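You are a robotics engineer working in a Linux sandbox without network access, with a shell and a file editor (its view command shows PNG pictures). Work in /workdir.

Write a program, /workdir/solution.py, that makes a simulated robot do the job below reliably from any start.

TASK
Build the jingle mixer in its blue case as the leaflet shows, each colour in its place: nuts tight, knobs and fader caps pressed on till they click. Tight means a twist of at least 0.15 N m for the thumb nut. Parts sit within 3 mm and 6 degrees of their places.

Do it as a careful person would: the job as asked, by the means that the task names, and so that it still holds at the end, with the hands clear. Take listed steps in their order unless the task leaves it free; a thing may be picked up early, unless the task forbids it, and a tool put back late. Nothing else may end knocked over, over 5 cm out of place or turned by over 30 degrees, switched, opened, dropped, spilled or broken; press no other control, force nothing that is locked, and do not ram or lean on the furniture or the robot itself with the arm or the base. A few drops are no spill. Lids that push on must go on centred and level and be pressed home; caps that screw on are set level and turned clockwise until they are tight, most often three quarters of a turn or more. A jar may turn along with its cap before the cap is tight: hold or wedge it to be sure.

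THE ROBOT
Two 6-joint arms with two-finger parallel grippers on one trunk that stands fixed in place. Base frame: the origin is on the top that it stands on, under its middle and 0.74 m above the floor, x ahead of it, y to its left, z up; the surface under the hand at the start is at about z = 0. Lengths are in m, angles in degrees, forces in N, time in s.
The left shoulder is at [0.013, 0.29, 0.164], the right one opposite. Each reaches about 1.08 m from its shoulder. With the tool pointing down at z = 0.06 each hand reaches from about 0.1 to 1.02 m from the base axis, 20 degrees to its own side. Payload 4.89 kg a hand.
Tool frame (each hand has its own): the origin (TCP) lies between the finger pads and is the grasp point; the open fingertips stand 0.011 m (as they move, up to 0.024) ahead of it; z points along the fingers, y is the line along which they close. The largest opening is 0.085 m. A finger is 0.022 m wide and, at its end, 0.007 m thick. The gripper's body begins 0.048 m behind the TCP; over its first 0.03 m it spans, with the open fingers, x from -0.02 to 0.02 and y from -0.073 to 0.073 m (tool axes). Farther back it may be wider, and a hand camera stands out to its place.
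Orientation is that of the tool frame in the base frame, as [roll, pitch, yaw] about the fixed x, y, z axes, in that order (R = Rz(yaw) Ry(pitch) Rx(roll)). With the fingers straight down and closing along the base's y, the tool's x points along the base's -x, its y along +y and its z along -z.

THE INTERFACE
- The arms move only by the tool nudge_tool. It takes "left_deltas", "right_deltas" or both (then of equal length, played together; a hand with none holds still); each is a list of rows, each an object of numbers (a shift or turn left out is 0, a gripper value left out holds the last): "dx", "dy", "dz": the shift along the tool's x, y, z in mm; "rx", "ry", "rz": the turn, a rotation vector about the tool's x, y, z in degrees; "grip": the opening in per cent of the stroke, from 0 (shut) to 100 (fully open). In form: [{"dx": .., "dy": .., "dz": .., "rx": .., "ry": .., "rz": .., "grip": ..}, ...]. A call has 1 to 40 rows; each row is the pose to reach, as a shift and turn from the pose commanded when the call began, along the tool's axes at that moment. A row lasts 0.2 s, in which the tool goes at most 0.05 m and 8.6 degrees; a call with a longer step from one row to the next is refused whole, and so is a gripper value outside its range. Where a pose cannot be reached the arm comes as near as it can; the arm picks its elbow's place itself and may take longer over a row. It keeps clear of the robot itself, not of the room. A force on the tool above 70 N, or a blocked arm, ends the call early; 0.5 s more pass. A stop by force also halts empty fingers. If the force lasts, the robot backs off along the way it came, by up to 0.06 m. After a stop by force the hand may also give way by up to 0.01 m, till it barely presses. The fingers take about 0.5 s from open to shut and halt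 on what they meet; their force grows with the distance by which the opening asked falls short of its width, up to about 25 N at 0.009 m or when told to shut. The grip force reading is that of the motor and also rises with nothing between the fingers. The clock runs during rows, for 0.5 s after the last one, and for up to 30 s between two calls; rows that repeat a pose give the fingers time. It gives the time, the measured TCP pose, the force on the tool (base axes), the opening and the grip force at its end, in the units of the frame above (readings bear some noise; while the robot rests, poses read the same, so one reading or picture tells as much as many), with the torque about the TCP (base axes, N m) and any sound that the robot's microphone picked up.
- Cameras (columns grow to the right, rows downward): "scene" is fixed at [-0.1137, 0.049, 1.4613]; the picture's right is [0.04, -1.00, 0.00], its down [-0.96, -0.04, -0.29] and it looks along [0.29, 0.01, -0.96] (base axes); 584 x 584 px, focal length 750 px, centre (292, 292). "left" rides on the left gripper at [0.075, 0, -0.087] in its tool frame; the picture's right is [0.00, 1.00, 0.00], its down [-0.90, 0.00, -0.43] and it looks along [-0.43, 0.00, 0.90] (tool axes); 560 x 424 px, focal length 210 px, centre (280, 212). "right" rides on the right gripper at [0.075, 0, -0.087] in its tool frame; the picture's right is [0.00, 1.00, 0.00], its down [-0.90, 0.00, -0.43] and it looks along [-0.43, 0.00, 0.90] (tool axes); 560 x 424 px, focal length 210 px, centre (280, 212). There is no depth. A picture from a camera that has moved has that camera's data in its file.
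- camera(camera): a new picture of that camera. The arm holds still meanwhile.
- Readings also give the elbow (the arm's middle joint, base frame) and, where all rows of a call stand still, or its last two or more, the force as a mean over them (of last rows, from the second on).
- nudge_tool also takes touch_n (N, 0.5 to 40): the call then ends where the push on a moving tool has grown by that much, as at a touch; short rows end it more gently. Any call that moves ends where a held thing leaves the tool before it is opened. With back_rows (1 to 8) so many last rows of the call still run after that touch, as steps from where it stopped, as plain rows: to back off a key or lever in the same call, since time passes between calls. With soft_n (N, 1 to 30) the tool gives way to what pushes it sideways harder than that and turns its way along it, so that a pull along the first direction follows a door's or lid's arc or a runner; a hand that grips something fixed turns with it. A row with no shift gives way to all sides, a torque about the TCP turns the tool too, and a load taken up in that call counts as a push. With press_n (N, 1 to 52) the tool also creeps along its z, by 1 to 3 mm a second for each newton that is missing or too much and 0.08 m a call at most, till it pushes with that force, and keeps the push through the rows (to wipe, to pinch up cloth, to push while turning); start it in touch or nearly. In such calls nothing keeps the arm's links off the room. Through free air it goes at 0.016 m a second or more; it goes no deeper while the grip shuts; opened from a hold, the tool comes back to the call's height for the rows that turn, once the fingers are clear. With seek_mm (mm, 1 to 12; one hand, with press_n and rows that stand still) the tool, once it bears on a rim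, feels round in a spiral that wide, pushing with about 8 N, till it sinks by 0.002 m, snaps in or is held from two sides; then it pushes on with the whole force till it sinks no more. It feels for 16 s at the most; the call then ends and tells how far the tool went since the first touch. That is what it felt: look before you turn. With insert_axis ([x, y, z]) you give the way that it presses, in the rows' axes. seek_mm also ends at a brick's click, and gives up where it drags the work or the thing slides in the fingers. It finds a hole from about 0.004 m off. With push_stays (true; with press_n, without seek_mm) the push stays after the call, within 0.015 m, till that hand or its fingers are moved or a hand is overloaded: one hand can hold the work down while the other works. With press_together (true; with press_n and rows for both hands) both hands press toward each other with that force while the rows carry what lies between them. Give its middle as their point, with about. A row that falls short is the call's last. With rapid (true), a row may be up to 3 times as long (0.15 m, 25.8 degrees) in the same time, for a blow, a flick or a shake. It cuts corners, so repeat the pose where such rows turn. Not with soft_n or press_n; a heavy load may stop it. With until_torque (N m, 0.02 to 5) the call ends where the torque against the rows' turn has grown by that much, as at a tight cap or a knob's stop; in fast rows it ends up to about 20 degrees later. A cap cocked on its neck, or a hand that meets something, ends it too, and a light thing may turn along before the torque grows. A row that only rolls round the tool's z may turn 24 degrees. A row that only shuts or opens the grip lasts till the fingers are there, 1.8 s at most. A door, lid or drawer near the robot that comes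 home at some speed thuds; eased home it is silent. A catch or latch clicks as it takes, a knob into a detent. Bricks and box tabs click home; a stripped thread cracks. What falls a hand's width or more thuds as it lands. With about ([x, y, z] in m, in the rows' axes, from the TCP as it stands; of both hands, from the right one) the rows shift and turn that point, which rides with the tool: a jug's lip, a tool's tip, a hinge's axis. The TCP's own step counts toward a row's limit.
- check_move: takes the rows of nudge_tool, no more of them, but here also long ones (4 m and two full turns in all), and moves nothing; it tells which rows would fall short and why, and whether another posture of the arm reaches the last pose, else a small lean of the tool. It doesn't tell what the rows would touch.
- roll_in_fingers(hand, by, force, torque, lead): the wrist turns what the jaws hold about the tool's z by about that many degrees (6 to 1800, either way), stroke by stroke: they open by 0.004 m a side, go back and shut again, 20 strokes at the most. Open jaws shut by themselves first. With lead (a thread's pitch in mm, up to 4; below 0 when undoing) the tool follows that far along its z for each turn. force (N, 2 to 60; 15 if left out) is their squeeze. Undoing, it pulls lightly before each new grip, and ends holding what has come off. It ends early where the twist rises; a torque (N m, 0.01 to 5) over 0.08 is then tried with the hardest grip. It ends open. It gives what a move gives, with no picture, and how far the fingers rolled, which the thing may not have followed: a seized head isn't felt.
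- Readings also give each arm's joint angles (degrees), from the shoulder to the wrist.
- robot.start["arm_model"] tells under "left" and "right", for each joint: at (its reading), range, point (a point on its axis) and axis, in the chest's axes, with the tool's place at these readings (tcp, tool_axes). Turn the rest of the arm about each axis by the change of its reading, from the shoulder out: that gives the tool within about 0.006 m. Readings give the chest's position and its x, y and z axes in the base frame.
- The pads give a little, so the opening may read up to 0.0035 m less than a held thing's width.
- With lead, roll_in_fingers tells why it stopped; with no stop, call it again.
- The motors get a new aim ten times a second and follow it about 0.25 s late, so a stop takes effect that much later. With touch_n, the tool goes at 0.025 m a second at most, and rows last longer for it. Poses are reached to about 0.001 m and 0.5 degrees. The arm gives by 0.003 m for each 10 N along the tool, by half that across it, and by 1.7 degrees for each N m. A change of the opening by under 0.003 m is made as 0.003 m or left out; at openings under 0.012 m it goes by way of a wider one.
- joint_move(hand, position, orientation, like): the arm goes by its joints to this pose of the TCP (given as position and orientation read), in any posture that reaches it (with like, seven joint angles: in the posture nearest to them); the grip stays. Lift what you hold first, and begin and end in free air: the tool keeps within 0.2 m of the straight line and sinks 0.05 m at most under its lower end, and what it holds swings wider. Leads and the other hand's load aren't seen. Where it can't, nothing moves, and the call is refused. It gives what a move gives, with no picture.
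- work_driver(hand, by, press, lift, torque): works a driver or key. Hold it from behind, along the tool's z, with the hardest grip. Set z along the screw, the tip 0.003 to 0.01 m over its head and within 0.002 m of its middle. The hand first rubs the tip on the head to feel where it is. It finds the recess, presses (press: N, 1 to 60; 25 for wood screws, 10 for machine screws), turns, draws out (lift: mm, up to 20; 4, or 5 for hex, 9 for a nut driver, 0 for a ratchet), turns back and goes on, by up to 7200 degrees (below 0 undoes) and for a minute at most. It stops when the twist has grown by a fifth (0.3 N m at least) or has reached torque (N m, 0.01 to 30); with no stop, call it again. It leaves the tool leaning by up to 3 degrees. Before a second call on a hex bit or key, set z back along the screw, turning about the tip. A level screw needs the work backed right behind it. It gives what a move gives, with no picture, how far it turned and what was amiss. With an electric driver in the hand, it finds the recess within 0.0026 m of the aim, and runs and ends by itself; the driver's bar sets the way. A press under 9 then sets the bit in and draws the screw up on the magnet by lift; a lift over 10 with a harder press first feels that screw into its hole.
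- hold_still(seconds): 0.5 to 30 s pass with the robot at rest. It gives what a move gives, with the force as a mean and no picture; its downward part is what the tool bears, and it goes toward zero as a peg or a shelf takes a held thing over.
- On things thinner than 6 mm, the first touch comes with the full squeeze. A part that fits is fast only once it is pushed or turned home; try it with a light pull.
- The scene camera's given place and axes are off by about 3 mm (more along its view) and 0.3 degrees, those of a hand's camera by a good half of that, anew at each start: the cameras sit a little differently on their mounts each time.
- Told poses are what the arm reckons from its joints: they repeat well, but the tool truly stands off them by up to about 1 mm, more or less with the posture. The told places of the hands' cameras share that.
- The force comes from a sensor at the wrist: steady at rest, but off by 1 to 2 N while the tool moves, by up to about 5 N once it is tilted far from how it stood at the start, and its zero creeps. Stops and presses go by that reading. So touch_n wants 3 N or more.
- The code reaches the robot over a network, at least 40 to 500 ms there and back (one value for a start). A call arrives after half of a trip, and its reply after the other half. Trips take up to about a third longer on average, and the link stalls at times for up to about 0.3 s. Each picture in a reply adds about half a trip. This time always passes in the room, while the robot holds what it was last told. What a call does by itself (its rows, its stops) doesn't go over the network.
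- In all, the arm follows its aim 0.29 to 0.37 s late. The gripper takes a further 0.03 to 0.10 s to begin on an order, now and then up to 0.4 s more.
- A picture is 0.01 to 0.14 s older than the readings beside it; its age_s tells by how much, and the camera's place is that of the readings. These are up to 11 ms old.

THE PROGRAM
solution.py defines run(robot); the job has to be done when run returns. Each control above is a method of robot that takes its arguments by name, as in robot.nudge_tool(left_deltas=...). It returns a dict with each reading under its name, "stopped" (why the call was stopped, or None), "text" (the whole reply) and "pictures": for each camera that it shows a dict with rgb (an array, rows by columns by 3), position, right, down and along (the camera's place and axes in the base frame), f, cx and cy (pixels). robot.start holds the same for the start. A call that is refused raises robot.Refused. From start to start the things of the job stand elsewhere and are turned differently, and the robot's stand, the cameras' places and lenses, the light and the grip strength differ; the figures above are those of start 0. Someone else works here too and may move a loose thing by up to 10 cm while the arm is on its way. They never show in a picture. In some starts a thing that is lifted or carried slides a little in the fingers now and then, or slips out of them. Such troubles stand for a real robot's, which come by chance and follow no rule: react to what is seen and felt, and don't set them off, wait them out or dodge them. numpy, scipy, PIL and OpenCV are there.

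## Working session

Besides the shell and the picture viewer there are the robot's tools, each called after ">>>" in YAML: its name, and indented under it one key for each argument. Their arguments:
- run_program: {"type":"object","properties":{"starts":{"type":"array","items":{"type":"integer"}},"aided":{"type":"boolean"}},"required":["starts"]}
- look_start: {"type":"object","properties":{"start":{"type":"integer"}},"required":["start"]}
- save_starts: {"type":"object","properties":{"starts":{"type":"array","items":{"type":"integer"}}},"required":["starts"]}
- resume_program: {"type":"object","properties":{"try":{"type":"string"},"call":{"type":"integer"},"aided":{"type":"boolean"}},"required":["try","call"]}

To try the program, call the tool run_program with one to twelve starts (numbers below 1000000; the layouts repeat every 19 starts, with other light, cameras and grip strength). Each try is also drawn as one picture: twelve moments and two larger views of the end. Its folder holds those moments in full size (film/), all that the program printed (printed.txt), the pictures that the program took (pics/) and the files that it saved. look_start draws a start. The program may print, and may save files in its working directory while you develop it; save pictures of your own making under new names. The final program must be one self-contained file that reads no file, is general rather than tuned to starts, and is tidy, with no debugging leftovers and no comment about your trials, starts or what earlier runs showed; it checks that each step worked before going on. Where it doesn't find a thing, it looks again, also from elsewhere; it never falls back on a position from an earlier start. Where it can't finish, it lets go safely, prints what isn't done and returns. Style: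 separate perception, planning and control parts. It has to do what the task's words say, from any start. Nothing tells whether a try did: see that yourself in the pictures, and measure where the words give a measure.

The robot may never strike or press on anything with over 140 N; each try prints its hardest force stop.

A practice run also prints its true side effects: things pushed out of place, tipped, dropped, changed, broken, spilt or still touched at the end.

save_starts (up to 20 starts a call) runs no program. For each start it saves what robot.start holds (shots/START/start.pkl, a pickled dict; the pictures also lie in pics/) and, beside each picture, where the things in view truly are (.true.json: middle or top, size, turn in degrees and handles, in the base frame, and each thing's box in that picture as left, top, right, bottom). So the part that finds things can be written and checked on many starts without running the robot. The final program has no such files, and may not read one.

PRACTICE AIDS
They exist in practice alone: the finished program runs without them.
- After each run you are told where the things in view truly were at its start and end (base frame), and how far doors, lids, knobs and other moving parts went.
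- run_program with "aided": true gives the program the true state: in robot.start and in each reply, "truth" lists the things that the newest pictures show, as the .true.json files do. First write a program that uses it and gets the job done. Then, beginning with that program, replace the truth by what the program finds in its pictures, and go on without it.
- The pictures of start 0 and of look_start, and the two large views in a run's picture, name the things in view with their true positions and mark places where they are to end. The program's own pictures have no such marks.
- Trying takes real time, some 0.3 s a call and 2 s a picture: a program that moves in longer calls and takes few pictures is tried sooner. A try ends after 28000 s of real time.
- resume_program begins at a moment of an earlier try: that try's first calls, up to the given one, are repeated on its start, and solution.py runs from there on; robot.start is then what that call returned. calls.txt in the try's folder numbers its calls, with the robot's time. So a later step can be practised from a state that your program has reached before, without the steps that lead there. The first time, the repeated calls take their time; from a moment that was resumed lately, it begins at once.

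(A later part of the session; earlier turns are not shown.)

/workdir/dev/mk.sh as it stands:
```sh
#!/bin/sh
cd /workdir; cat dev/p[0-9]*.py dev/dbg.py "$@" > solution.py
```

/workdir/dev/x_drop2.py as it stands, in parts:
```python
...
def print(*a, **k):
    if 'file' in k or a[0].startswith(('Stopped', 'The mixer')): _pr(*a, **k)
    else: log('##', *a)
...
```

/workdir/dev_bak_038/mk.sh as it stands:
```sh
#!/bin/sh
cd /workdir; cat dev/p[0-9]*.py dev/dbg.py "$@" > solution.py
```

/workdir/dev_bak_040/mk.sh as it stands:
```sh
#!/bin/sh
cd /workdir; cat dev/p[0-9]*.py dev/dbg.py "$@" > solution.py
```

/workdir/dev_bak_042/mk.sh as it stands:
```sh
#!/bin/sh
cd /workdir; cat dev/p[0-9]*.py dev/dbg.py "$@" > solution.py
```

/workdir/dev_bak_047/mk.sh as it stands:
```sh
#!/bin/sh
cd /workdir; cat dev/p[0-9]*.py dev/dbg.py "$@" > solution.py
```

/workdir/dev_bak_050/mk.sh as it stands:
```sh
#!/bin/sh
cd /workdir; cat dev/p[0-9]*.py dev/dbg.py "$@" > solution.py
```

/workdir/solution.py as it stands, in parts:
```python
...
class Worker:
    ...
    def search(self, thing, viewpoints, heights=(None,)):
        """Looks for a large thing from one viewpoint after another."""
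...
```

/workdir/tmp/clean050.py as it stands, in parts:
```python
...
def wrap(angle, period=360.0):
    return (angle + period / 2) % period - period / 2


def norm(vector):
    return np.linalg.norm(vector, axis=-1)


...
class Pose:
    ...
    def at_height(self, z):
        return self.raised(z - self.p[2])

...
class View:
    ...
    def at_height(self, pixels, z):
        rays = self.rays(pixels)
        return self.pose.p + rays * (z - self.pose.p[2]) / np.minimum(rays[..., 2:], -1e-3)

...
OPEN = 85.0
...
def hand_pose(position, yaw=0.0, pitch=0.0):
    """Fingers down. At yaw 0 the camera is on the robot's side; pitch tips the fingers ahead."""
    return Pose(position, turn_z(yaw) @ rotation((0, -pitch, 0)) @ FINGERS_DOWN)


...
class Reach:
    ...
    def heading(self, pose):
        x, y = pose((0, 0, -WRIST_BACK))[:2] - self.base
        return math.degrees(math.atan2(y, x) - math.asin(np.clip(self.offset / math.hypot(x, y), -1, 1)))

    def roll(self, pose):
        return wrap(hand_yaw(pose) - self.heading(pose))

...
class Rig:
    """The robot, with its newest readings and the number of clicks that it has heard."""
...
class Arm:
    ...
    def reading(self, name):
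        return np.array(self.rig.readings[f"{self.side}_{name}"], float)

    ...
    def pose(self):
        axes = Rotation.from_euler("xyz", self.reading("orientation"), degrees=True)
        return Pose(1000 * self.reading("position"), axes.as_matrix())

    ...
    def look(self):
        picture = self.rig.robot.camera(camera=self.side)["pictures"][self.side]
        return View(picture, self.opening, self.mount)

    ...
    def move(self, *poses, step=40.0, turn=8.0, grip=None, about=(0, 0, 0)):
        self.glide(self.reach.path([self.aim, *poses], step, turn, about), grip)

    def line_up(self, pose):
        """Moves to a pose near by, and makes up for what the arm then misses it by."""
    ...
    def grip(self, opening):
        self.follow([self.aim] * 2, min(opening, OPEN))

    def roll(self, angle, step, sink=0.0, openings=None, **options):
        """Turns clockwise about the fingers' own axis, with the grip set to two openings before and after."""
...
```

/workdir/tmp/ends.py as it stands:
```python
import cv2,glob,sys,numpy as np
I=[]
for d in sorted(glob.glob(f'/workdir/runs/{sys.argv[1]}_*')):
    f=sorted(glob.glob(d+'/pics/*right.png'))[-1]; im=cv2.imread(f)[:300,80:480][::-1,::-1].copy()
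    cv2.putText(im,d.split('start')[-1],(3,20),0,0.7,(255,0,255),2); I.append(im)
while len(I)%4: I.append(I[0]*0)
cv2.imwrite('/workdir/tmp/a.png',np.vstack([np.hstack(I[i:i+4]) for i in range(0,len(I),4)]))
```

>>> run_program:
  starts: [192,193,194,195,196,197,199,200,201,202,203,204]
  aided: false

```text
start 192: the program ran to its end; ended at 922 s after 524 calls; force stops 0; side effects: none; picture: runs/051_start192/film.png
truly, at the start (base frame, m): circuit board middle [0.315, 0.425, 0.032], turned -90.0 degrees; front panel middle [0.562, 0.428, 0.029], turned -7.0 degrees; green jingle pad middle [0.376, -0.229, 0.015], turned 50.0 degrees; orange jingle pad middle [0.45, -0.108, 0.015], turned -20.0 degrees; purple jingle pad middle [0.435, -0.286, 0.015], turned -90.0 degrees; white jingle pad middle [0.32, -0.24, 0.015], turned -93.0 degrees; thumb nut middle [0.375, -0.094, 0.011], turned -90.0 degrees; thumb nut middle [0.36, -0.162, 0.011], turned -94.0 degrees; thumb nut middle [0.463, -0.041, 0.007], turned 134.0 degrees; thumb nut middle [0.375, -0.286, 0.011], turned -90.0 degrees; red knob middle [0.318, -0.09, 0.014], turned -90.0 degrees; red knob middle [0.429, -0.223, 0.014], turned -73.0 degrees; blue knob middle [0.318, -0.19, 0.014], turned -90.0 degrees; blue knob middle [0.184, -0.108, 0.01], turned -20.0 degrees; yellow knob middle [0.492, -0.265, 0.01], turned -71.0 degrees; yellow knob middle [0.318, -0.29, 0.014], turned -90.0 degrees
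truly, at the end (base frame, m): circuit board middle [0.318, 0.11, 0.036], turned -90.0 degrees; front panel middle [0.318, 0.111, 0.047], turned -90.0 degrees; green jingle pad middle [0.314, 0.071, 0.034], turned -91.0 degrees; orange jingle pad middle [0.314, 0.029, 0.034], turned -90.0 degrees; purple jingle pad middle [0.272, 0.071, 0.034], turned -90.0 degrees; white jingle pad middle [0.272, 0.028, 0.034], turned 180.0 degrees; thumb nut middle [0.252, 0.227, 0.044], turned -12.0 degrees; thumb nut middle [0.386, -0.007, 0.044], turned -102.0 degrees; thumb nut middle [0.386, 0.227, 0.044], turned 63.0 degrees; thumb nut middle [0.252, -0.007, 0.044], turned -88.0 degrees; red knob middle [0.368, 0.19, 0.048], turned -30.0 degrees; red knob middle [0.328, 0.19, 0.048], turned 2.0 degrees; blue knob middle [0.368, 0.152, 0.048], turned -60.0 degrees; blue knob middle [0.328, 0.152, 0.048], turned 11.0 degrees; yellow knob middle [0.328, 0.114, 0.048], turned -26.0 degrees; yellow knob middle [0.368, 0.114, 0.048], turned -45.0 degrees
The mixer is built.

start 193: the program ran to its end; ended at 904 s after 509 calls; force stops 0; side effects: none; picture: runs/051_start193/film.png
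truly, at the start (base frame, m): circuit board middle [0.326, 0.386, 0.032], turned -91.0 degrees; front panel middle [0.521, 0.383, 0.029], turned -91.0 degrees; green jingle pad middle [0.435, -0.272, 0.015], turned -90.0 degrees; orange jingle pad middle [0.435, -0.144, 0.015], turned -90.0 degrees; purple jingle pad middle [0.435, -0.336, 0.015], turned -90.0 degrees; white jingle pad middle [0.506, -0.27, 0.011], turned -141.0 degrees; thumb nut middle [0.375, -0.144, 0.011], turned -90.0 degrees; thumb nut middle [0.428, -0.197, 0.011], turned -124.0 degrees; thumb nut middle [0.375, -0.272, 0.011], turned -90.0 degrees; thumb nut middle [0.375, -0.336, 0.011], turned -90.0 degrees; red knob middle [0.318, -0.14, 0.014], turned -90.0 degrees; red knob middle [0.32, -0.226, 0.014], turned -26.0 degrees; blue knob middle [0.373, -0.206, 0.014], turned -24.0 degrees; blue knob middle [0.2, -0.068, 0.01], turned -62.0 degrees; yellow knob middle [0.318, -0.19, 0.014], turned -90.0 degrees; yellow knob middle [0.318, -0.34, 0.014], turned -90.0 degrees
truly, at the end (base frame, m): circuit board middle [0.319, 0.059, 0.036], turned -90.0 degrees; front panel middle [0.319, 0.059, 0.047], turned -90.0 degrees; green jingle pad middle [0.315, 0.019, 0.034], turned 180.0 degrees; orange jingle pad middle [0.315, -0.023, 0.034], turned -180.0 degrees; purple jingle pad middle [0.274, 0.018, 0.034], turned -90.0 degrees; white jingle pad middle [0.273, -0.024, 0.034], turned 90.0 degrees; thumb nut middle [0.386, -0.058, 0.044], turned -162.0 degrees; thumb nut middle [0.252, 0.176, 0.044], turned -64.0 degrees; thumb nut middle [0.252, -0.058, 0.044], turned -106.0 degrees; thumb nut middle [0.386, 0.176, 0.044], turned -76.0 degrees; red knob middle [0.369, 0.139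, 0.048], turned -30.0 degrees; red knob middle [0.329, 0.139, 0.048], turned 50.0 degrees; blue knob middle [0.329, 0.101, 0.048], turned 6.0 degrees; blue knob middle [0.369, 0.101, 0.048], turned -29.0 degrees; yellow knob middle [0.369, 0.063, 0.048], turned -105.0 degrees; yellow knob middle [0.329, 0.063, 0.048], turned -45.0 degrees
The mixer is built.

start 194: the program ran to its end; ended at 1016 s after 525 calls; force stops 0; side effects: none; picture: runs/051_start194/film.png
truly, at the start (base frame, m): circuit board middle [0.265, 0.375, 0.032], turned -90.0 degrees; front panel middle [0.497, 0.391, 0.029], turned 62.0 degrees; green jingle pad middle [0.385, -0.272, 0.015], turned -90.0 degrees; orange jingle pad middle [0.378, -0.13, 0.015], turned 76.0 degrees; purple jingle pad middle [0.385, -0.336, 0.015], turned -90.0 degrees; white jingle pad middle [0.385, -0.208, 0.015], turned -90.0 degrees; thumb nut middle [0.312, -0.132, 0.011], turned -95.0 degrees; thumb nut middle [0.325, -0.208, 0.011], turned -90.0 degrees; thumb nut middle [0.465, -0.259, 0.007], turned -137.0 degrees; thumb nut middle [0.325, -0.336, 0.011], turned -90.0 degrees; red knob middle [0.268, -0.14, 0.014], turned -90.0 degrees; red knob middle [0.335, -0.283, 0.014], turned -62.0 degrees; blue knob middle [0.28, -0.273, 0.014], turned -144.0 degrees; blue knob middle [0.092, -0.076, 0.01], turned -11.0 degrees; yellow knob middle [0.268, -0.19, 0.014], turned -90.0 degrees; yellow knob middle [0.268, -0.34, 0.014], turned -90.0 degrees
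truly, at the end (base frame, m): circuit board middle [0.27, 0.06, 0.036], turned -90.0 degrees; front panel middle [0.271, 0.061, 0.047], turned -90.0 degrees; green jingle pad middle [0.266, 0.021, 0.034], turned 180.0 degrees; orange jingle pad middle [0.266, -0.021, 0.034], turned -90.0 degrees; purple jingle pad middle [0.224, 0.021, 0.034], turned -90.0 degrees; white jingle pad middle [0.224, -0.021, 0.034], turned 180.0 degrees; thumb nut middle [0.204, 0.178, 0.044], turned -121.0 degrees; thumb nut middle [0.336, -0.057, 0.044], turned -97.0 degrees; thumb nut middle [0.202, -0.056, 0.044], turned -28.0 degrees; thumb nut middle [0.338, 0.177, 0.044], turned -72.0 degrees; red knob middle [0.32, 0.14, 0.048], turned -30.0 degrees; red knob middle [0.28, 0.14, 0.048], turned 15.0 degrees; blue knob middle [0.28, 0.102, 0.048], turned -115.0 degrees; blue knob middle [0.32, 0.102, 0.048], turned 22.0 degrees; yellow knob middle [0.32, 0.064, 0.048], turned -62.0 degrees; yellow knob middle [0.28, 0.064, 0.048], turned -62.0 degrees
The mixer is built.

start 195: the program ran to its end; ended at 1184 s after 592 calls; force stops 0; side effects: none; picture: runs/051_start195/film.png
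truly, at the start (base frame, m): circuit board middle [0.265, 0.425, 0.032], turned -90.0 degrees; front panel middle [0.46, 0.425, 0.029], turned -90.0 degrees; green jingle pad middle [0.385, -0.222, 0.015], turned -90.0 degrees; orange jingle pad middle [0.394, -0.099, 0.015], turned 14.0 degrees; purple jingle pad middle [0.385, -0.286, 0.015], turned -90.0 degrees; white jingle pad middle [0.385, -0.158, 0.015], turned -90.0 degrees; thumb nut middle [0.325, -0.094, 0.011], turned -90.0 degrees; thumb nut middle [0.459, -0.233, 0.007], turned -114.0 degrees; thumb nut middle [0.342, -0.205, 0.011], turned 92.0 degrees; thumb nut middle [0.325, -0.286, 0.011], turned -90.0 degrees; red knob middle [0.268, -0.09, 0.014], turned -90.0 degrees; red knob middle [0.286, -0.214, 0.014], turned -17.0 degrees; blue knob middle [0.331, -0.142, 0.014], turned 90.0 degrees; yellow knob middle [0.268, -0.14, 0.014], turned -90.0 degrees; yellow knob middle [0.268, -0.29, 0.014], turned -90.0 degrees; red fader cap middle [0.017, -0.252, 0.008], turned 140.0 degrees
truly, at the end (base frame, m): circuit board middle [0.268, 0.113, 0.036], turned -91.0 degrees; front panel middle [0.268, 0.113, 0.047], turned -91.0 degrees; green jingle pad middle [0.263, 0.073, 0.034], turned 179.0 degrees; orange jingle pad middle [0.263, 0.032, 0.034], turned -91.0 degrees; purple jingle pad middle [0.221, 0.074, 0.034], turned 89.0 degrees; white jingle pad middle [0.221, 0.032, 0.034], turned 179.0 degrees; thumb nut middle [0.202, 0.23, 0.044], turned -78.0 degrees; thumb nut middle [0.198, -0.004, 0.044], turned -139.0 degrees; thumb nut middle [0.332, -0.006, 0.044], turned 77.0 degrees; thumb nut middle [0.336, 0.228, 0.044], turned -77.0 degrees; red knob middle [0.279, 0.193, 0.048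], turned -1.0 degrees; red knob middle [0.319, 0.192, 0.048], turned 28.0 degrees; blue knob middle [0.318, 0.154, 0.048], turned 117.0 degrees; blue knob middle [0.278, 0.155, 0.048], turned -50.0 degrees; yellow knob middle [0.318, 0.116, 0.048], turned -62.0 degrees; yellow knob middle [0.278, 0.117, 0.048], turned -1.0 degrees
The mixer is built.

start 196: the program ran to its end; ended at 1037 s after 583 calls; force stops 0; side effects: none; picture: runs/051_start196/film.png
truly, at the start (base frame, m): circuit board middle [0.219, 0.383, 0.032], turned -90.0 degrees; front panel middle [0.414, 0.385, 0.029], turned -90.0 degrees; green jingle pad middle [0.35, -0.26, 0.015], turned 148.0 degrees; orange jingle pad middle [0.335, -0.144, 0.015], turned -90.0 degrees; purple jingle pad middle [0.335, -0.336, 0.015], turned -90.0 degrees; white jingle pad middle [0.335, -0.208, 0.015], turned -90.0 degrees; thumb nut middle [0.285, -0.166, 0.011], turned -91.0 degrees; thumb nut middle [0.275, -0.208, 0.011], turned -90.0 degrees; thumb nut middle [0.275, -0.272, 0.011], turned -90.0 degrees; thumb nut middle [0.275, -0.336, 0.011], turned -90.0 degrees; red knob middle [0.218, -0.14, 0.014], turned -90.0 degrees; red knob middle [0.218, -0.29, 0.014], turned -90.0 degrees; blue knob middle [0.387, -0.154, 0.01], turned -137.0 degrees; blue knob middle [-0.025, -0.167, 0.01], turned 130.0 degrees; yellow knob middle [0.411, -0.307, 0.01], turned 100.0 degrees; yellow knob middle [0.218, -0.34, 0.014], turned -90.0 degrees
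truly, at the end (base frame, m): circuit board middle [0.22, 0.059, 0.036], turned -90.0 degrees; front panel middle [0.22, 0.059, 0.047], turned -90.0 degrees; green jingle pad middle [0.216, 0.018, 0.034], turned 0.0 degrees; orange jingle pad middle [0.217, -0.023, 0.034], turned -180.0 degrees; purple jingle pad middle [0.174, 0.018, 0.034], turned 90.0 degrees; white jingle pad middle [0.175, -0.024, 0.034], turned 180.0 degrees; thumb nut middle [0.152, 0.176, 0.044], turned -50.0 degrees; thumb nut middle [0.287, -0.057, 0.044], turned -104.0 degrees; thumb nut middle [0.286, 0.177, 0.044], turned -63.0 degrees; thumb nut middle [0.153, -0.058, 0.044], turned -109.0 degrees; red knob middle [0.27, 0.139, 0.048], turned -30.0 degrees; red knob middle [0.23, 0.139, 0.048], turned -15.0 degrees; blue knob middle [0.23, 0.101, 0.048], turned -47.0 degrees; blue knob middle [0.27, 0.101, 0.048], turned 160.0 degrees; yellow knob middle [0.27, 0.063, 0.048], turned 130.0 degrees; yellow knob middle [0.23, 0.063, 0.048], turned -62.0 degrees
Setback: the nut did not go on its stud.
The mixer is built.

start 197: the program ran to its end; ended at 1137 s after 543 calls; force stops 0; side effects: none; picture: runs/051_start197/film.png
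truly, at the start (base frame, m): circuit board middle [0.227, 0.473, 0.032], turned -94.0 degrees; front panel middle [0.473, 0.428, 0.028], turned -8.0 degrees; green jingle pad middle [0.411, -0.204, 0.011], turned 97.0 degrees; orange jingle pad middle [0.335, -0.094, 0.015], turned -90.0 degrees; purple jingle pad middle [0.335, -0.286, 0.015], turned -90.0 degrees; white jingle pad middle [0.335, -0.158, 0.015], turned -90.0 degrees; thumb nut middle [0.354, -0.232, 0.011], turned 162.0 degrees; thumb nut middle [0.35, -0.04, 0.007], turned 40.0 degrees; thumb nut middle [0.275, -0.222, 0.011], turned -90.0 degrees; thumb nut middle [0.275, -0.286, 0.011], turned -90.0 degrees; red knob middle [0.268, -0.096, 0.014], turned -67.0 degrees; red knob middle [0.278, -0.159, 0.014], turned 75.0 degrees; blue knob middle [0.217, -0.228, 0.014], turned -179.0 degrees; blue knob middle [0.138, -0.105, 0.014], turned -161.0 degrees; yellow knob middle [0.312, -0.216, 0.014], turned 168.0 degrees; yellow knob middle [0.218, -0.29, 0.014], turned -90.0 degrees
truly, at the end (base frame, m): circuit board middle [0.219, 0.11, 0.036], turned -89.0 degrees; front panel middle [0.219, 0.109, 0.047], turned -89.0 degrees; green jingle pad middle [0.216, 0.07, 0.034], turned 1.0 degrees; orange jingle pad middle [0.216, 0.028, 0.034], turned -179.0 degrees; purple jingle pad middle [0.174, 0.069, 0.034], turned -89.0 degrees; white jingle pad middle [0.174, 0.027, 0.034], turned -180.0 degrees; thumb nut middle [0.285, 0.227, 0.044], turned -176.0 degrees; thumb nut middle [0.151, 0.226, 0.044], turned 31.0 degrees; thumb nut middle [0.287, -0.007, 0.044], turned -113.0 degrees; thumb nut middle [0.153, -0.008, 0.044], turned -88.0 degrees; red knob middle [0.269, 0.19, 0.048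], turned -20.0 degrees; red knob middle [0.229, 0.19, 0.048], turned 152.0 degrees; blue knob middle [0.229, 0.152, 0.048], turned -104.0 degrees; blue knob middle [0.269, 0.152, 0.048], turned 170.0 degrees; yellow knob middle [0.269, 0.114, 0.048], turned -161.0 degrees; yellow knob middle [0.229, 0.114, 0.048], turned -60.0 degrees
Setback: the right arm was stopped: stopped in row 8 (right hand): the held thing left the tool; the commanded pose is now the measured one.
The mixer is built.

start 199: the program ran to its end; ended at 996 s after 533 calls; force stops 0; side effects: none; picture: runs/051_start199/film.png
truly, at the start (base frame, m): circuit board middle [0.265, 0.375, 0.032], turned -90.0 degrees; front panel middle [0.549, 0.382, 0.027], turned 114.0 degrees; green jingle pad middle [0.385, -0.272, 0.015], turned -90.0 degrees; orange jingle pad middle [0.447, -0.29, 0.011], turned 71.0 degrees; purple jingle pad middle [0.385, -0.336, 0.015], turned -90.0 degrees; white jingle pad middle [0.379, -0.217, 0.015], turned 0.0 degrees; thumb nut middle [0.316, -0.22, 0.011], turned -146.0 degrees; thumb nut middle [0.373, -0.142, 0.011], turned -22.0 degrees; thumb nut middle [0.341, -0.29, 0.011], turned 5.0 degrees; thumb nut middle [0.325, -0.336, 0.011], turned -90.0 degrees; red knob middle [0.436, -0.238, 0.01], turned -13.0 degrees; red knob middle [0.283, -0.29, 0.014], turned 99.0 degrees; blue knob middle [0.268, -0.24, 0.014], turned -90.0 degrees; blue knob middle [0.232, -0.137, 0.014], turned 83.0 degrees; yellow knob middle [0.268, -0.19, 0.014], turned -90.0 degrees; yellow knob middle [0.268, -0.34, 0.014], turned -90.0 degrees
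truly, at the end (base frame, m): circuit board middle [0.268, 0.059, 0.036], turned -90.0 degrees; front panel middle [0.268, 0.06, 0.047], turned -90.0 degrees; green jingle pad middle [0.265, 0.02, 0.034], turned -180.0 degrees; orange jingle pad middle [0.265, -0.022, 0.034], turned 0.0 degrees; purple jingle pad middle [0.223, 0.019, 0.034], turned -89.0 degrees; white jingle pad middle [0.223, -0.023, 0.034], turned -90.0 degrees; thumb nut middle [0.335, -0.057, 0.044], turned -166.0 degrees; thumb nut middle [0.201, 0.177, 0.044], turned -3.0 degrees; thumb nut middle [0.335, 0.177, 0.044], turned -6.0 degrees; thumb nut middle [0.201, -0.057, 0.044], turned 37.0 degrees; red knob middle [0.278, 0.139, 0.048], turned 77.0 degrees; red knob middle [0.318, 0.14, 0.048], turned 144.0 degrees; blue knob middle [0.278, 0.101, 0.048], turned -60.0 degrees; blue knob middle [0.318, 0.102, 0.048], turned 55.0 degrees; yellow knob middle [0.318, 0.064, 0.048], turned -60.0 degrees; yellow knob middle [0.278, 0.063, 0.048], turned -60.0 degrees
The mixer is built.

start 200: the program ran to its end; ended at 1026 s after 534 calls; force stops 0; side effects: none; picture: runs/051_start200/film.png
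truly, at the start (base frame, m): circuit board middle [0.265, 0.425, 0.032], turned -90.0 degrees; front panel middle [0.46, 0.425, 0.029], turned -90.0 degrees; green jingle pad middle [0.398, -0.184, 0.015], turned -51.0 degrees; orange jingle pad middle [0.401, -0.105, 0.015], turned -162.0 degrees; purple jingle pad middle [0.385, -0.286, 0.015], turned -90.0 degrees; white jingle pad middle [0.462, -0.269, 0.011], turned -146.0 degrees; thumb nut middle [0.325, -0.094, 0.011], turned -90.0 degrees; thumb nut middle [0.325, -0.158, 0.011], turned -90.0 degrees; thumb nut middle [0.335, -0.232, 0.011], turned -74.0 degrees; thumb nut middle [0.325, -0.286, 0.011], turned -90.0 degrees; red knob middle [0.268, -0.09, 0.014], turned -90.0 degrees; red knob middle [0.285, -0.234, 0.014], turned -161.0 degrees; blue knob middle [0.268, -0.19, 0.014], turned -90.0 degrees; blue knob middle [0.23, -0.099, 0.014], turned 171.0 degrees; yellow knob middle [0.268, -0.14, 0.014], turned -90.0 degrees; yellow knob middle [0.268, -0.29, 0.014], turned -90.0 degrees
truly, at the end (base frame, m): circuit board middle [0.268, 0.109, 0.036], turned -90.0 degrees; front panel middle [0.269, 0.109, 0.047], turned -90.0 degrees; green jingle pad middle [0.264, 0.07, 0.034], turned -180.0 degrees; orange jingle pad middle [0.265, 0.027, 0.034], turned 90.0 degrees; purple jingle pad middle [0.222, 0.069, 0.034], turned -90.0 degrees; white jingle pad middle [0.223, 0.027, 0.034], turned 90.0 degrees; thumb nut middle [0.201, 0.226, 0.044], turned -69.0 degrees; thumb nut middle [0.337, -0.007, 0.044], turned -94.0 degrees; thumb nut middle [0.335, 0.227, 0.044], turned -67.0 degrees; thumb nut middle [0.203, -0.008, 0.044], turned -68.0 degrees; red knob middle [0.318, 0.19, 0.048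], turned -29.0 degrees; red knob middle [0.278, 0.19, 0.048], turned -85.0 degrees; blue knob middle [0.278, 0.152, 0.048], turned -61.0 degrees; blue knob middle [0.318, 0.152, 0.048], turned -158.0 degrees; yellow knob middle [0.318, 0.114, 0.048], turned -60.0 degrees; yellow knob middle [0.278, 0.114, 0.048], turned -15.0 degrees
The mixer is built.

start 201: the program ran to its end; ended at 981 s after 520 calls; force stops 0; side effects: none; picture: runs/051_start201/film.png
truly, at the start (base frame, m): circuit board middle [0.347, 0.402, 0.032], turned -92.0 degrees; front panel middle [0.594, 0.384, 0.029], turned 59.0 degrees; green jingle pad middle [0.503, -0.32, 0.011], turned -156.0 degrees; orange jingle pad middle [0.375, -0.144, 0.015], turned 137.0 degrees; purple jingle pad middle [0.435, -0.336, 0.015], turned -90.0 degrees; white jingle pad middle [0.373, -0.275, 0.015], turned 160.0 degrees; thumb nut middle [0.456, -0.088, 0.007], turned 51.0 degrees; thumb nut middle [0.431, -0.15, 0.011], turned -18.0 degrees; thumb nut middle [0.384, -0.2, 0.011], turned -118.0 degrees; thumb nut middle [0.375, -0.336, 0.011], turned -90.0 degrees; red knob middle [0.42, -0.287, 0.014], turned 154.0 degrees; red knob middle [0.318, -0.29, 0.014], turned -90.0 degrees; blue knob middle [0.322, -0.143, 0.014], turned 144.0 degrees; blue knob middle [0.175, -0.143, 0.01], turned -123.0 degrees; yellow knob middle [0.457, -0.227, 0.014], turned -106.0 degrees; yellow knob middle [0.318, -0.34, 0.014], turned -90.0 degrees
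truly, at the end (base frame, m): circuit board middle [0.32, 0.061, 0.036], turned -90.0 degrees; front panel middle [0.32, 0.061, 0.047], turned -90.0 degrees; green jingle pad middle [0.317, 0.021, 0.034], turned 90.0 degrees; orange jingle pad middle [0.317, -0.021, 0.034], turned 0.0 degrees; purple jingle pad middle [0.275, 0.021, 0.034], turned -90.0 degrees; white jingle pad middle [0.275, -0.02, 0.034], turned 90.0 degrees; thumb nut middle [0.386, 0.178, 0.044], turned -22.0 degrees; thumb nut middle [0.252, 0.178, 0.044], turned 34.0 degrees; thumb nut middle [0.386, -0.056, 0.044], turned -144.0 degrees; thumb nut middle [0.252, -0.056, 0.044], turned -91.0 degrees; red knob middle [0.33, 0.141, 0.048], turned -129.0 degrees; red knob middle [0.37, 0.141, 0.048], turned -49.0 degrees; blue knob middle [0.37, 0.103, 0.048], turned 174.0 degrees; blue knob middle [0.33, 0.103, 0.048], turned -94.0 degrees; yellow knob middle [0.37, 0.065, 0.048], turned -61.0 degrees; yellow knob middle [0.33, 0.065, 0.048], turned -44.0 degrees
The mixer is built.

start 202: the program ran to its end; ended at 941 s after 523 calls; force stops 0; side effects: none; picture: runs/051_start202/film.png
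truly, at the start (base frame, m): circuit board middle [0.275, 0.38, 0.032], turned -88.0 degrees; front panel middle [0.47, 0.385, 0.029], turned -88.0 degrees; green jingle pad middle [0.37, -0.274, 0.015], turned -99.0 degrees; orange jingle pad middle [0.385, -0.144, 0.015], turned -90.0 degrees; purple jingle pad middle [0.385, -0.336, 0.015], turned -90.0 degrees; white jingle pad middle [0.462, -0.267, 0.011], turned 122.0 degrees; thumb nut middle [0.319, -0.156, 0.011], turned 90.0 degrees; thumb nut middle [0.316, -0.199, 0.011], turned -138.0 degrees; thumb nut middle [0.325, -0.272, 0.011], turned -90.0 degrees; thumb nut middle [0.325, -0.336, 0.011], turned -90.0 degrees; red knob middle [0.461, -0.317, 0.01], turned 153.0 degrees; red knob middle [0.372, -0.216, 0.014], turned 150.0 degrees; blue knob middle [0.268, -0.24, 0.014], turned -90.0 degrees; blue knob middle [0.229, -0.122, 0.014], turned -34.0 degrees; yellow knob middle [0.268, -0.19, 0.014], turned -90.0 degrees; red fader cap middle [0.086, -0.267, 0.008], turned 166.0 degrees
truly, at the end (base frame, m): circuit board middle [0.27, 0.057, 0.036], turned -90.0 degrees; front panel middle [0.27, 0.058, 0.047], turned -90.0 degrees; green jingle pad middle [0.267, 0.017, 0.034], turned -180.0 degrees; orange jingle pad middle [0.267, -0.024, 0.034], turned -180.0 degrees; purple jingle pad middle [0.224, 0.017, 0.034], turned -90.0 degrees; white jingle pad middle [0.225, -0.026, 0.034], turned 0.0 degrees; thumb nut middle [0.337, -0.059, 0.044], turned 43.0 degrees; thumb nut middle [0.203, -0.059, 0.044], turned -143.0 degrees; thumb nut middle [0.336, 0.175, 0.044], turned -82.0 degrees; thumb nut middle [0.202, 0.175, 0.044], turned -8.0 degrees; red knob middle [0.279, 0.137, 0.048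], turned -131.0 degrees; red knob middle [0.319, 0.138, 0.048], turned -165.0 degrees; blue knob middle [0.28, 0.099, 0.048], turned -61.0 degrees; blue knob middle [0.32, 0.1, 0.048], turned -74.0 degrees; yellow knob middle [0.32, 0.062, 0.048], turned -61.0 degrees; yellow knob middle [0.28, 0.061, 0.048], turned -61.0 degrees
The mixer is built.

start 203: the program ran to its end; ended at 1006 s after 542 calls; force stops 0; side effects: none; picture: runs/051_start203/film.png
truly, at the start (base frame, m): circuit board middle [0.315, 0.425, 0.032], turned -90.0 degrees; front panel middle [0.51, 0.425, 0.029], turned -90.0 degrees; green jingle pad middle [0.435, -0.222, 0.015], turned -90.0 degrees; orange jingle pad middle [0.323, -0.19, 0.015], turned -94.0 degrees; purple jingle pad middle [0.435, -0.286, 0.015], turned -90.0 degrees; white jingle pad middle [0.435, -0.158, 0.015], turned -90.0 degrees; thumb nut middle [0.375, -0.094, 0.011], turned -90.0 degrees; thumb nut middle [0.418, -0.082, 0.011], turned -8.0 degrees; thumb nut middle [0.385, -0.191, 0.011], turned -139.0 degrees; thumb nut middle [0.375, -0.286, 0.011], turned -90.0 degrees; red knob middle [0.318, -0.09, 0.014], turned -90.0 degrees; red knob middle [0.318, -0.24, 0.014], turned -90.0 degrees; blue knob middle [0.485, -0.236, 0.01], turned -30.0 degrees; blue knob middle [0.242, -0.067, 0.014], turned -67.0 degrees; yellow knob middle [0.365, -0.141, 0.014], turned -121.0 degrees; yellow knob middle [0.318, -0.29, 0.014], turned -90.0 degrees
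truly, at the end (base frame, m): circuit board middle [0.32, 0.111, 0.036], turned -90.0 degrees; front panel middle [0.32, 0.11, 0.047], turned -90.0 degrees; green jingle pad middle [0.316, 0.07, 0.034], turned -180.0 degrees; orange jingle pad middle [0.316, 0.029, 0.034], turned 180.0 degrees; purple jingle pad middle [0.274, 0.07, 0.034], turned -90.0 degrees; white jingle pad middle [0.273, 0.028, 0.034], turned 180.0 degrees; thumb nut middle [0.387, -0.007, 0.044], turned -146.0 degrees; thumb nut middle [0.253, 0.227, 0.044], turned -36.0 degrees; thumb nut middle [0.387, 0.227, 0.044], turned -140.0 degrees; thumb nut middle [0.253, -0.007, 0.044], turned 36.0 degrees; red knob middle [0.37, 0.19, 0.048], turned -30.0 degrees; red knob middle [0.33, 0.191, 0.048], turned -18.0 degrees; blue knob middle [0.33, 0.153, 0.048], turned 1.0 degrees; blue knob middle [0.37, 0.152, 0.048], turned -28.0 degrees; yellow knob middle [0.37, 0.114, 0.048], turned -90.0 degrees; yellow knob middle [0.33, 0.115, 0.048], turned -45.0 degrees
The mixer is built.

start 204: the program ran to its end; ended at 1117 s after 546 calls; force stops 0; side effects: none; picture: runs/051_start204/film.png
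truly, at the start (base frame, m): circuit board middle [0.265, 0.325, 0.032], turned -90.0 degrees; front panel middle [0.523, 0.324, 0.029], turned -47.0 degrees; green jingle pad middle [0.461, -0.312, 0.011], turned -104.0 degrees; orange jingle pad middle [0.385, -0.194, 0.015], turned -90.0 degrees; purple jingle pad middle [0.385, -0.386, 0.015], turned -90.0 degrees; white jingle pad middle [0.394, -0.256, 0.015], turned 109.0 degrees; thumb nut middle [0.325, -0.194, 0.011], turned -90.0 degrees; thumb nut middle [0.338, -0.271, 0.011], turned 175.0 degrees; thumb nut middle [0.325, -0.322, 0.011], turned -90.0 degrees; thumb nut middle [0.325, -0.386, 0.011], turned -90.0 degrees; red knob middle [0.268, -0.19, 0.014], turned -90.0 degrees; red knob middle [0.363, -0.344, 0.014], turned 157.0 degrees; blue knob middle [0.268, -0.29, 0.014], turned -90.0 degrees; blue knob middle [0.191, -0.169, 0.014], turned 73.0 degrees; yellow knob middle [0.297, -0.252, 0.014], turned -156.0 degrees; yellow knob middle [0.268, -0.39, 0.014], turned -90.0 degrees
truly, at the end (base frame, m): circuit board middle [0.268, 0.009, 0.036], turned -90.0 degrees; front panel middle [0.269, 0.009, 0.047], turned -90.0 degrees; green jingle pad middle [0.265, -0.031, 0.034], turned -90.0 degrees; orange jingle pad middle [0.265, -0.073, 0.034], turned -180.0 degrees; purple jingle pad middle [0.222, -0.031, 0.034], turned 90.0 degrees; white jingle pad middle [0.222, -0.073, 0.034], turned 0.0 degrees; thumb nut middle [0.335, -0.108, 0.044], turned -96.0 degrees; thumb nut middle [0.202, 0.126, 0.044], turned -119.0 degrees; thumb nut middle [0.201, -0.108, 0.044], turned -98.0 degrees; thumb nut middle [0.336, 0.126, 0.044], turned -71.0 degrees; red knob middle [0.318, 0.089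, 0.048], turned -30.0 degrees; red knob middle [0.278, 0.089, 0.048], turned -127.0 degrees; blue knob middle [0.278, 0.051, 0.048], turned -26.0 degrees; blue knob middle [0.318, 0.051, 0.048], turned 116.0 degrees; yellow knob middle [0.318, 0.013, 0.048], turned -121.0 degrees; yellow knob middle [0.278, 0.013, 0.048], turned -62.0 degrees
Setback: the pad has slid in the fingers.
Setback: the pad has slid in the fingers.
The mixer is built.
```

```bash
cd /workdir && python tmp/ends.py 051 && cmp solution.py runs/051_start204/solution.py && cmp solution.py runs/050_start179/solution.py && echo same && for p in "left the tool" "has slid" "missed|met something|did not go" "Setback" "is built"; do echo "$p: $(cat runs/05[01]_*/printed.txt | grep -c -E "$p") times in $(grep -l -E "$p" runs/05[01]_*/printed.txt | wc -l) tries"; done; python - <<'EOF'
import glob,re,numpy as np
T=[]
for f in glob.glob('runs/04[4-6]_*/log.txt'):
    L=open(f).read().split('\n')
    for a,b in zip(L,L[1:]):
        if "'until_torque': 0.18" in a and 'stop' in a:
            T.append(max(abs(float(re.search(r' T \[([^]]*)\]',x)[1].split(',')[2])) for x in (a,b)))
print('final twist, N m: n',len(T),'min',min(T),'median',np.median(T),'max',max(T))
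EOF
```

```text
same
left the tool: 7 times in 5 tries
has slid: 3 times in 2 tries
missed|met something|did not go: 6 times in 3 tries
Setback: 16 times in 8 tries
is built: 24 times in 24 tries
final twist, N m: n 64 min 0.08 median 0.18 max 0.42
```

View /workdir/tmp/a.png

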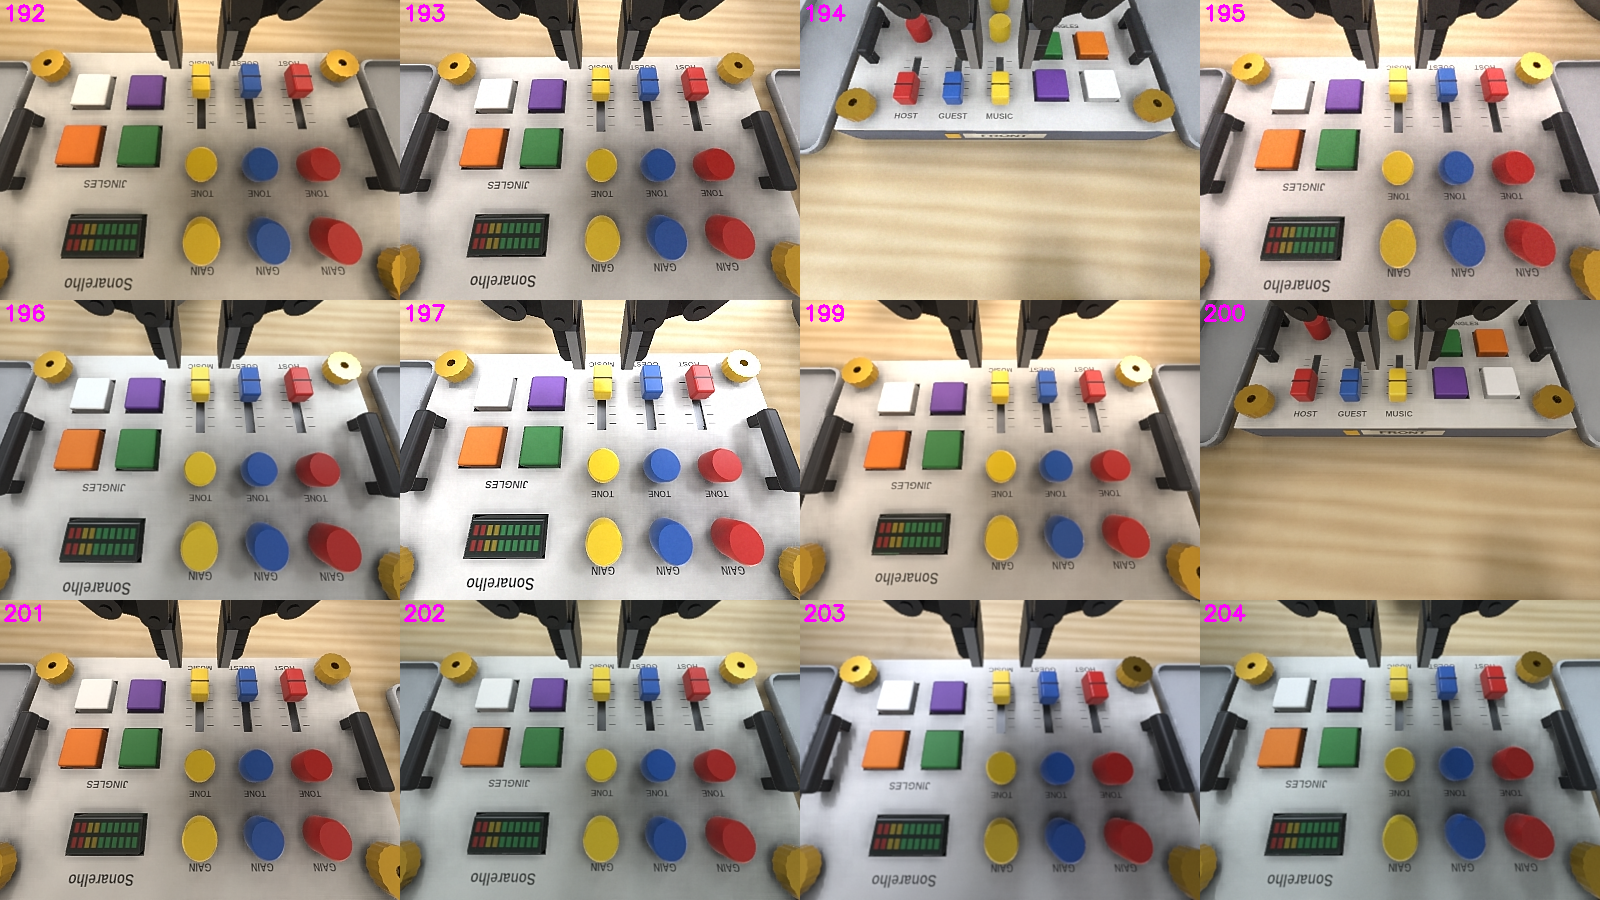

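```bash
cd /workdir && python - <<'EOF'
import glob,re,numpy as np
tz=lambda x: abs(float(re.search(r' T \[([^]]*)\]',x)[1].split(',')[2]))
n=0
for f in sorted(glob.glob('runs/04[4-6]_*/log.txt')):
    L=open(f).read().split('\n'); o=[]
    for i,(a,b) in enumerate(zip(L,L[1:])):
        if "'until_torque': 0.18" in a and 'stop' in a:
            o.append((tz(a),tz(b)))
            if max(o[-1])<0.11 and n<2:
                n+=1
                for x in L[i-2:i+3]: print('     ',re.sub(r'lean \[[^]]*\]|array|nudge','',x)[:260])
    print(f[5:17],o)
EOF
tail -1 runs/051_start204/calls.txt runs/051_start196/calls.txt runs/050_start189/calls.txt 2>/dev/null || for r in 051_start204 051_start196 050_start189; do tail -n 1 runs/$r/calls.txt; done
```

```text
044_start151 [(0.2, 0.42), (0.23, 0.41), (0.21, 0.3), (0.19, 0.37)]
044_start152 [(0.15, 0.08), (0.06, 0.18), (0.18, 0.04), (0.15, 0.01)]
044_start158 [(0.03, 0.2), (0.15, 0.05), (0.13, 0.23), (0.01, 0.18)]
044_start160 [(0.18, 0.03), (0.18, 0.08), (0.15, 0.08), (0.18, 0.02)]
045_start161 [(0.12, 0.13), (0.15, 0.03), (0.11, 0.13), (0.15, 0.01)]
045_start162 [(0.04, 0.21), (0.16, 0.07), (0.17, 0.05), (0.17, 0.06)]
045_start163 [(0.25, 0.14), (0.12, 0.15), (0.17, 0.37), (0.18, 0.37)]
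045_start164 [(0.12, 0.13), (0.16, 0.07), (0.06, 0.18), (0.08, 0.17)]
      418 t761/660 r  {'until_torque': 0.11} [250.3  -6.6  70.3] yaw -46.2  F [0.0, 0.4, -0.6] T [-0.05, 0.03, 0.01] w 24.0 18.1 ['stop 13 (right hand): the torque grew by the amount asked; the commanded pose is now the measured one']
      419 t763/662 r   [250.1  -7.3  71.3] yaw 9.2  F [-1.4, -3.8, 3.3] T [-0.06, 0.09, 0.01] w 24.4 28.6 
      420 t764/664 r  {'until_torque': 0.18} [250.2  -7.2  71.2] yaw 8.0  F [0.4, 0.2, -0.1] T [-0.09, 0.06, -0.06] w 24.4 28.5 ['stop 2 (right hand): the torque grew by the amount asked; the commanded pose is now the measured one']
      421 t766/666 r   [250.1  -7.1  71.2] yaw -21.7  F [0.3, 0.8, 0.0] T [-0.06, 0.02, 0.08] w 24.4 27.8 
      422 t767/667 r   [250.1  -7.1  71.2] yaw -21.7  F [0.2, 0.7, -0.2] T [-0.1, 0.02, 0.0] w 32.3 0.1 
045_start165 [(0.2, 0.14), (0.23, 0.12), (0.19, 0.15), (0.06, 0.08)]
045_start166 [(0.19, 0.02), (0.17, 0.06), (0.17, 0.08), (0.17, 0.02)]
046_start162 [(0.16, 0.1), (0.13, 0.07), (0.2, 0.04), (0.15, 0.07)]
      489 t872/823 r  {'until_torque': 0.11} [201.  -61.6  69.8] yaw -29.6  F [1.6, -1.4, 0.5] T [0.11, -0.06, 0.07] w 24.8 16.0 ['stop 13 (right hand): the torque grew by the amount asked; the commanded pose is now the measured one']
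      490 t874/826 r   [200.5 -62.   70.4] yaw 13.6  F [1.2, -2.6, -0.2] T [0.07, 0.1, 0.03] w 24.8 25.1 
      491 t878/830 r  {'until_torque': 0.18} [200.6 -61.6  70.4] yaw -28.1  F [0.3, 0.3, -0.1] T [-0.05, 0.02, -0.08] w 24.4 24.0 ['stop 9 (right hand): the torque grew by the amount asked; the commanded pose is now the measured one']
      492 t880/833 r   [200.9 -60.7  70.6] yaw -57.5  F [0.1, -0.1, -0.6] T [0.05, -0.02, 0.04] w 24.4 24.7 
      493 t881/834 r   [200.9 -60.7  70.5] yaw -57.6  F [-0.1, -0.1, -0.3] T [0.0, 0.01, 0.01] w 32.4 0.0 
046_start164 [(0.13, 0.04), (0.15, 0.01), (0.18, 0.05), (0.08, 0.04)]
046_start165 [(0.16, 0.22), (0.18, 0.09), (0.2, 0.13), (0.19, 0.13)]
046_start166 [(0.14, 0.08), (0.16, 0.04), (0.16, 0.08), (0.15, 0.1)]
046_start167 [(0.17, 0.28), (0.14, 0.36), (0.16, 0.25), (0.18, 0.11)]
046_start168 [(0.21, 0.01), (0.22, 0.03), (0.17, 0.07), (0.15, 0.04)]
546 1117.1 s nudge_tool
583 1037.4 s nudge_tool
662 1207.2 s nudge_tool
```

```bash
cd /workdir && cat > dev/x_tight.py <<'EOF'

def run(robot):
    rig = Rig(robot); arm = rig.right
    def nuts():
        arm.look()
        return [t for t in rig.robot.truth if 'nut' in t['name']]
    arm.move(hand_pose(arm.pose.p + (90, 0, 0)), grip=OPEN)
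    for t in nuts():
        c = 1000 * np.array(t['centre'])
        yaw = lambda: [u['yaw'] for u in nuts() if norm(1000 * np.array(u['centre']) - c) < 12]
        g = hand_pose((c[0], c[1], 70.5)); g = hand_pose(g.p, arm.reach.heading(g) + 30)
        arm.move(g.at_height(130), grip=36); arm.move(g, step=10); arm.line_up(g)
        y0 = yaw(); t0 = arm.reading('wrist_torque')[2]
        arm.grip(0); out = []
        for k in range(14):
            arm.roll(2, 2)
            T = float(arm.reading('wrist_torque')[2] - t0); out.append((round(T, 2), *yaw()))
            if abs(T) > 0.24: break
        print(y0, out)
        arm.grip(36); arm.move(arm.aim.at_height(130), step=15)
EOF
sh dev/mk.sh dev/x_tight.py
```

```text
(no output)
```

>>> resume_program:
  try: "051_start196"
  call: 583
  aided: true

```text
start 196: the program ran to its end; ended at 1112 s after 75 calls; force stops 0; side effects: none; picture: runs/052_start196/film.png
truly, at the start (base frame, m): circuit board middle [0.219, 0.383, 0.032], turned -90.0 degrees; front panel middle [0.414, 0.385, 0.029], turned -90.0 degrees; green jingle pad middle [0.35, -0.26, 0.015], turned 148.0 degrees; orange jingle pad middle [0.335, -0.144, 0.015], turned -90.0 degrees; purple jingle pad middle [0.335, -0.336, 0.015], turned -90.0 degrees; white jingle pad middle [0.335, -0.208, 0.015], turned -90.0 degrees; thumb nut middle [0.285, -0.166, 0.011], turned -91.0 degrees; thumb nut middle [0.275, -0.208, 0.011], turned -90.0 degrees; thumb nut middle [0.275, -0.272, 0.011], turned -90.0 degrees; thumb nut middle [0.275, -0.336, 0.011], turned -90.0 degrees; red knob middle [0.218, -0.14, 0.014], turned -90.0 degrees; red knob middle [0.218, -0.29, 0.014], turned -90.0 degrees; blue knob middle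 [0.387, -0.154, 0.01], turned -137.0 degrees; blue knob middle [-0.025, -0.167, 0.01], turned 130.0 degrees; yellow knob middle [0.411, -0.307, 0.01], turned 100.0 degrees; yellow knob middle [0.218, -0.34, 0.014], turned -90.0 degrees
truly, at the end (base frame, m): circuit board middle [0.22, 0.059, 0.036], turned -90.0 degrees; front panel middle [0.22, 0.059, 0.047], turned -89.0 degrees; green jingle pad middle [0.216, 0.018, 0.034], turned 0.0 degrees; orange jingle pad middle [0.217, -0.023, 0.034], turned -180.0 degrees; purple jingle pad middle [0.174, 0.018, 0.034], turned 90.0 degrees; white jingle pad middle [0.175, -0.024, 0.034], turned 180.0 degrees; thumb nut middle [0.152, 0.176, 0.044], turned -50.0 degrees; thumb nut middle [0.287, -0.057, 0.044], turned -104.0 degrees; thumb nut middle [0.286, 0.177, 0.044], turned -63.0 degrees; thumb nut middle [0.153, -0.058, 0.044], turned -109.0 degrees; red knob middle [0.27, 0.139, 0.048], turned -30.0 degrees; red knob middle [0.23, 0.139, 0.048], turned -15.0 degrees; blue knob middle [0.23, 0.101, 0.048], turned -47.0 degrees; blue knob middle [0.27, 0.101, 0.048], turned 160.0 degrees; yellow knob middle [0.27, 0.063, 0.048], turned 130.0 degrees; yellow knob middle [0.23, 0.063, 0.048], turned -62.0 degrees
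[-50.0] [(0.17, -50.0), (0.14, -50.0), (0.09, -50.0), (0.1, -50.0), (0.1, -50.0), (0.17, -50.0), (0.25, -50.0)]
[-104.0] [(0.07, -104.0), (0.01, -104.0), (0.1, -104.0), (0.18, -104.0), (0.21, -104.0), (0.31, -104.0)]
[-62.0] [(0.16, -63.0), (0.13, -63.0), (0.13, -63.0), (0.08, -63.0), (0.05, -63.0), (0.09, -63.0), (0.11, -63.0), (0.27, -63.0)]
[-109.0] [(0.29, -109.0)]
```

```bash
cd /workdir && cp tmp/clean050.py solution.py && cmp solution.py runs/051_start204/solution.py && echo restored
```

```text
restored
```

```bash
cd /workdir && sh dev/mk.sh dev/x_tight.py && tail -n 1 runs/046_start164/calls.txt
```

```text
1044 1676.0 s nudge_tool
```

>>> resume_program:
  try: "050_start189"
  call: 662
  aided: true

```text
start 189: the program ran to its end; ended at 1285 s after 69 calls; force stops 0; side effects: none; picture: runs/053_start189/film.png
truly, at the start (base frame, m): circuit board middle [0.271, 0.382, 0.032], turned -91.0 degrees; front panel middle [0.553, 0.383, 0.027], turned -106.0 degrees; green jingle pad middle [0.373, -0.26, 0.015], turned -167.0 degrees; orange jingle pad middle [0.385, -0.144, 0.015], turned -90.0 degrees; purple jingle pad middle [0.385, -0.336, 0.015], turned -90.0 degrees; white jingle pad middle [0.403, -0.082, 0.011], turned -9.0 degrees; thumb nut middle [0.303, -0.121, 0.011], turned 14.0 degrees; thumb nut middle [0.387, -0.189, 0.011], turned 163.0 degrees; thumb nut middle [0.325, -0.272, 0.011], turned -90.0 degrees; thumb nut middle [0.325, -0.336, 0.011], turned -90.0 degrees; red knob middle [0.458, -0.273, 0.01], turned 137.0 degrees; red knob middle [0.274, -0.304, 0.014], turned 157.0 degrees; blue knob middle [0.268, -0.24, 0.014], turned -90.0 degrees; yellow knob middle [0.316, -0.221, 0.014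], turned 105.0 degrees; yellow knob middle [0.268, -0.34, 0.014], turned -90.0 degrees; red fader cap middle [0.214, -0.299, 0.012], turned -106.0 degrees
truly, at the end (base frame, m): circuit board middle [0.268, 0.057, 0.036], turned -91.0 degrees; front panel middle [0.267, 0.057, 0.047], turned -91.0 degrees; green jingle pad middle [0.263, 0.017, 0.034], turned 89.0 degrees; orange jingle pad middle [0.263, -0.025, 0.034], turned 89.0 degrees; purple jingle pad middle [0.221, 0.018, 0.034], turned -91.0 degrees; white jingle pad middle [0.221, -0.024, 0.034], turned 179.0 degrees; thumb nut middle [0.333, -0.06, 0.044], turned 2.0 degrees; thumb nut middle [0.203, 0.176, 0.044], turned -137.0 degrees; thumb nut middle [0.337, 0.174, 0.044], turned -77.0 degrees; thumb nut middle [0.199, -0.058, 0.044], turned -90.0 degrees; red knob middle [0.279, 0.137, 0.048], turned -150.0 degrees; red knob middle [0.319, 0.136, 0.048], turned -159.0 degrees; blue knob middle [0.279, 0.099, 0.048], turned -62.0 degrees; blue knob middle [0.319, 0.098, 0.048], turned -55.0 degrees; yellow knob middle [0.318, 0.06, 0.048], turned 134.0 degrees; yellow knob middle [0.278, 0.061, 0.048], turned -66.0 degrees
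[4.0] [(0.17, 3.0), (0.22, 3.0), (0.2, 3.0), (0.18, 3.0), (0.15, 2.0), (0.11, 2.0), (0.05, 2.0), (0.12, 2.0), (0.15, 2.0), (0.26, 2.0)]
[-136.0] [(0.11, -136.0), (0.17, -136.0), (0.23, -137.0), (0.29, -137.0)]
[-77.0] [(0.33, -77.0)]
[-89.0] [(0.16, -89.0), (0.21, -90.0), (0.24, -90.0), (0.36, -90.0)]
```

```bash
cd /workdir && cp tmp/clean050.py solution.py && echo restored
```

```text
restored
```

```bash
cd /workdir && python - <<'EOF'
s=open('dev/x_tight.py').read()
s=s.replace("""        for k in range(14):
""","""        for k in range(30):
            arm.roll(-3, 3); y = yaw()
            out.append((round(float(arm.reading('wrist_torque')[2] - t0), 2), round(wrap(y[0] - y0[0]))))
            if wrap(y[0] - y0[0]) > 25: break
        print('undo', *(f'{a}@{b}' for a, b in out)); out = []
        for k in range(40):
""").replace("out.append((round(T, 2), *yaw()))","out.append((round(T, 2), round(wrap(yaw()[0] - y0[0]))))").replace("if abs(T) > 0.24: break","if abs(T) > 0.36 or out[-1][1] < -1: break").replace("print(y0, out)","print('redo', *(f'{a}@{b}' for a, b in out))")
open('dev/x_tight2.py','w').write(s)
EOF
sh dev/mk.sh dev/x_tight2.py
```

```text
(no output)
```

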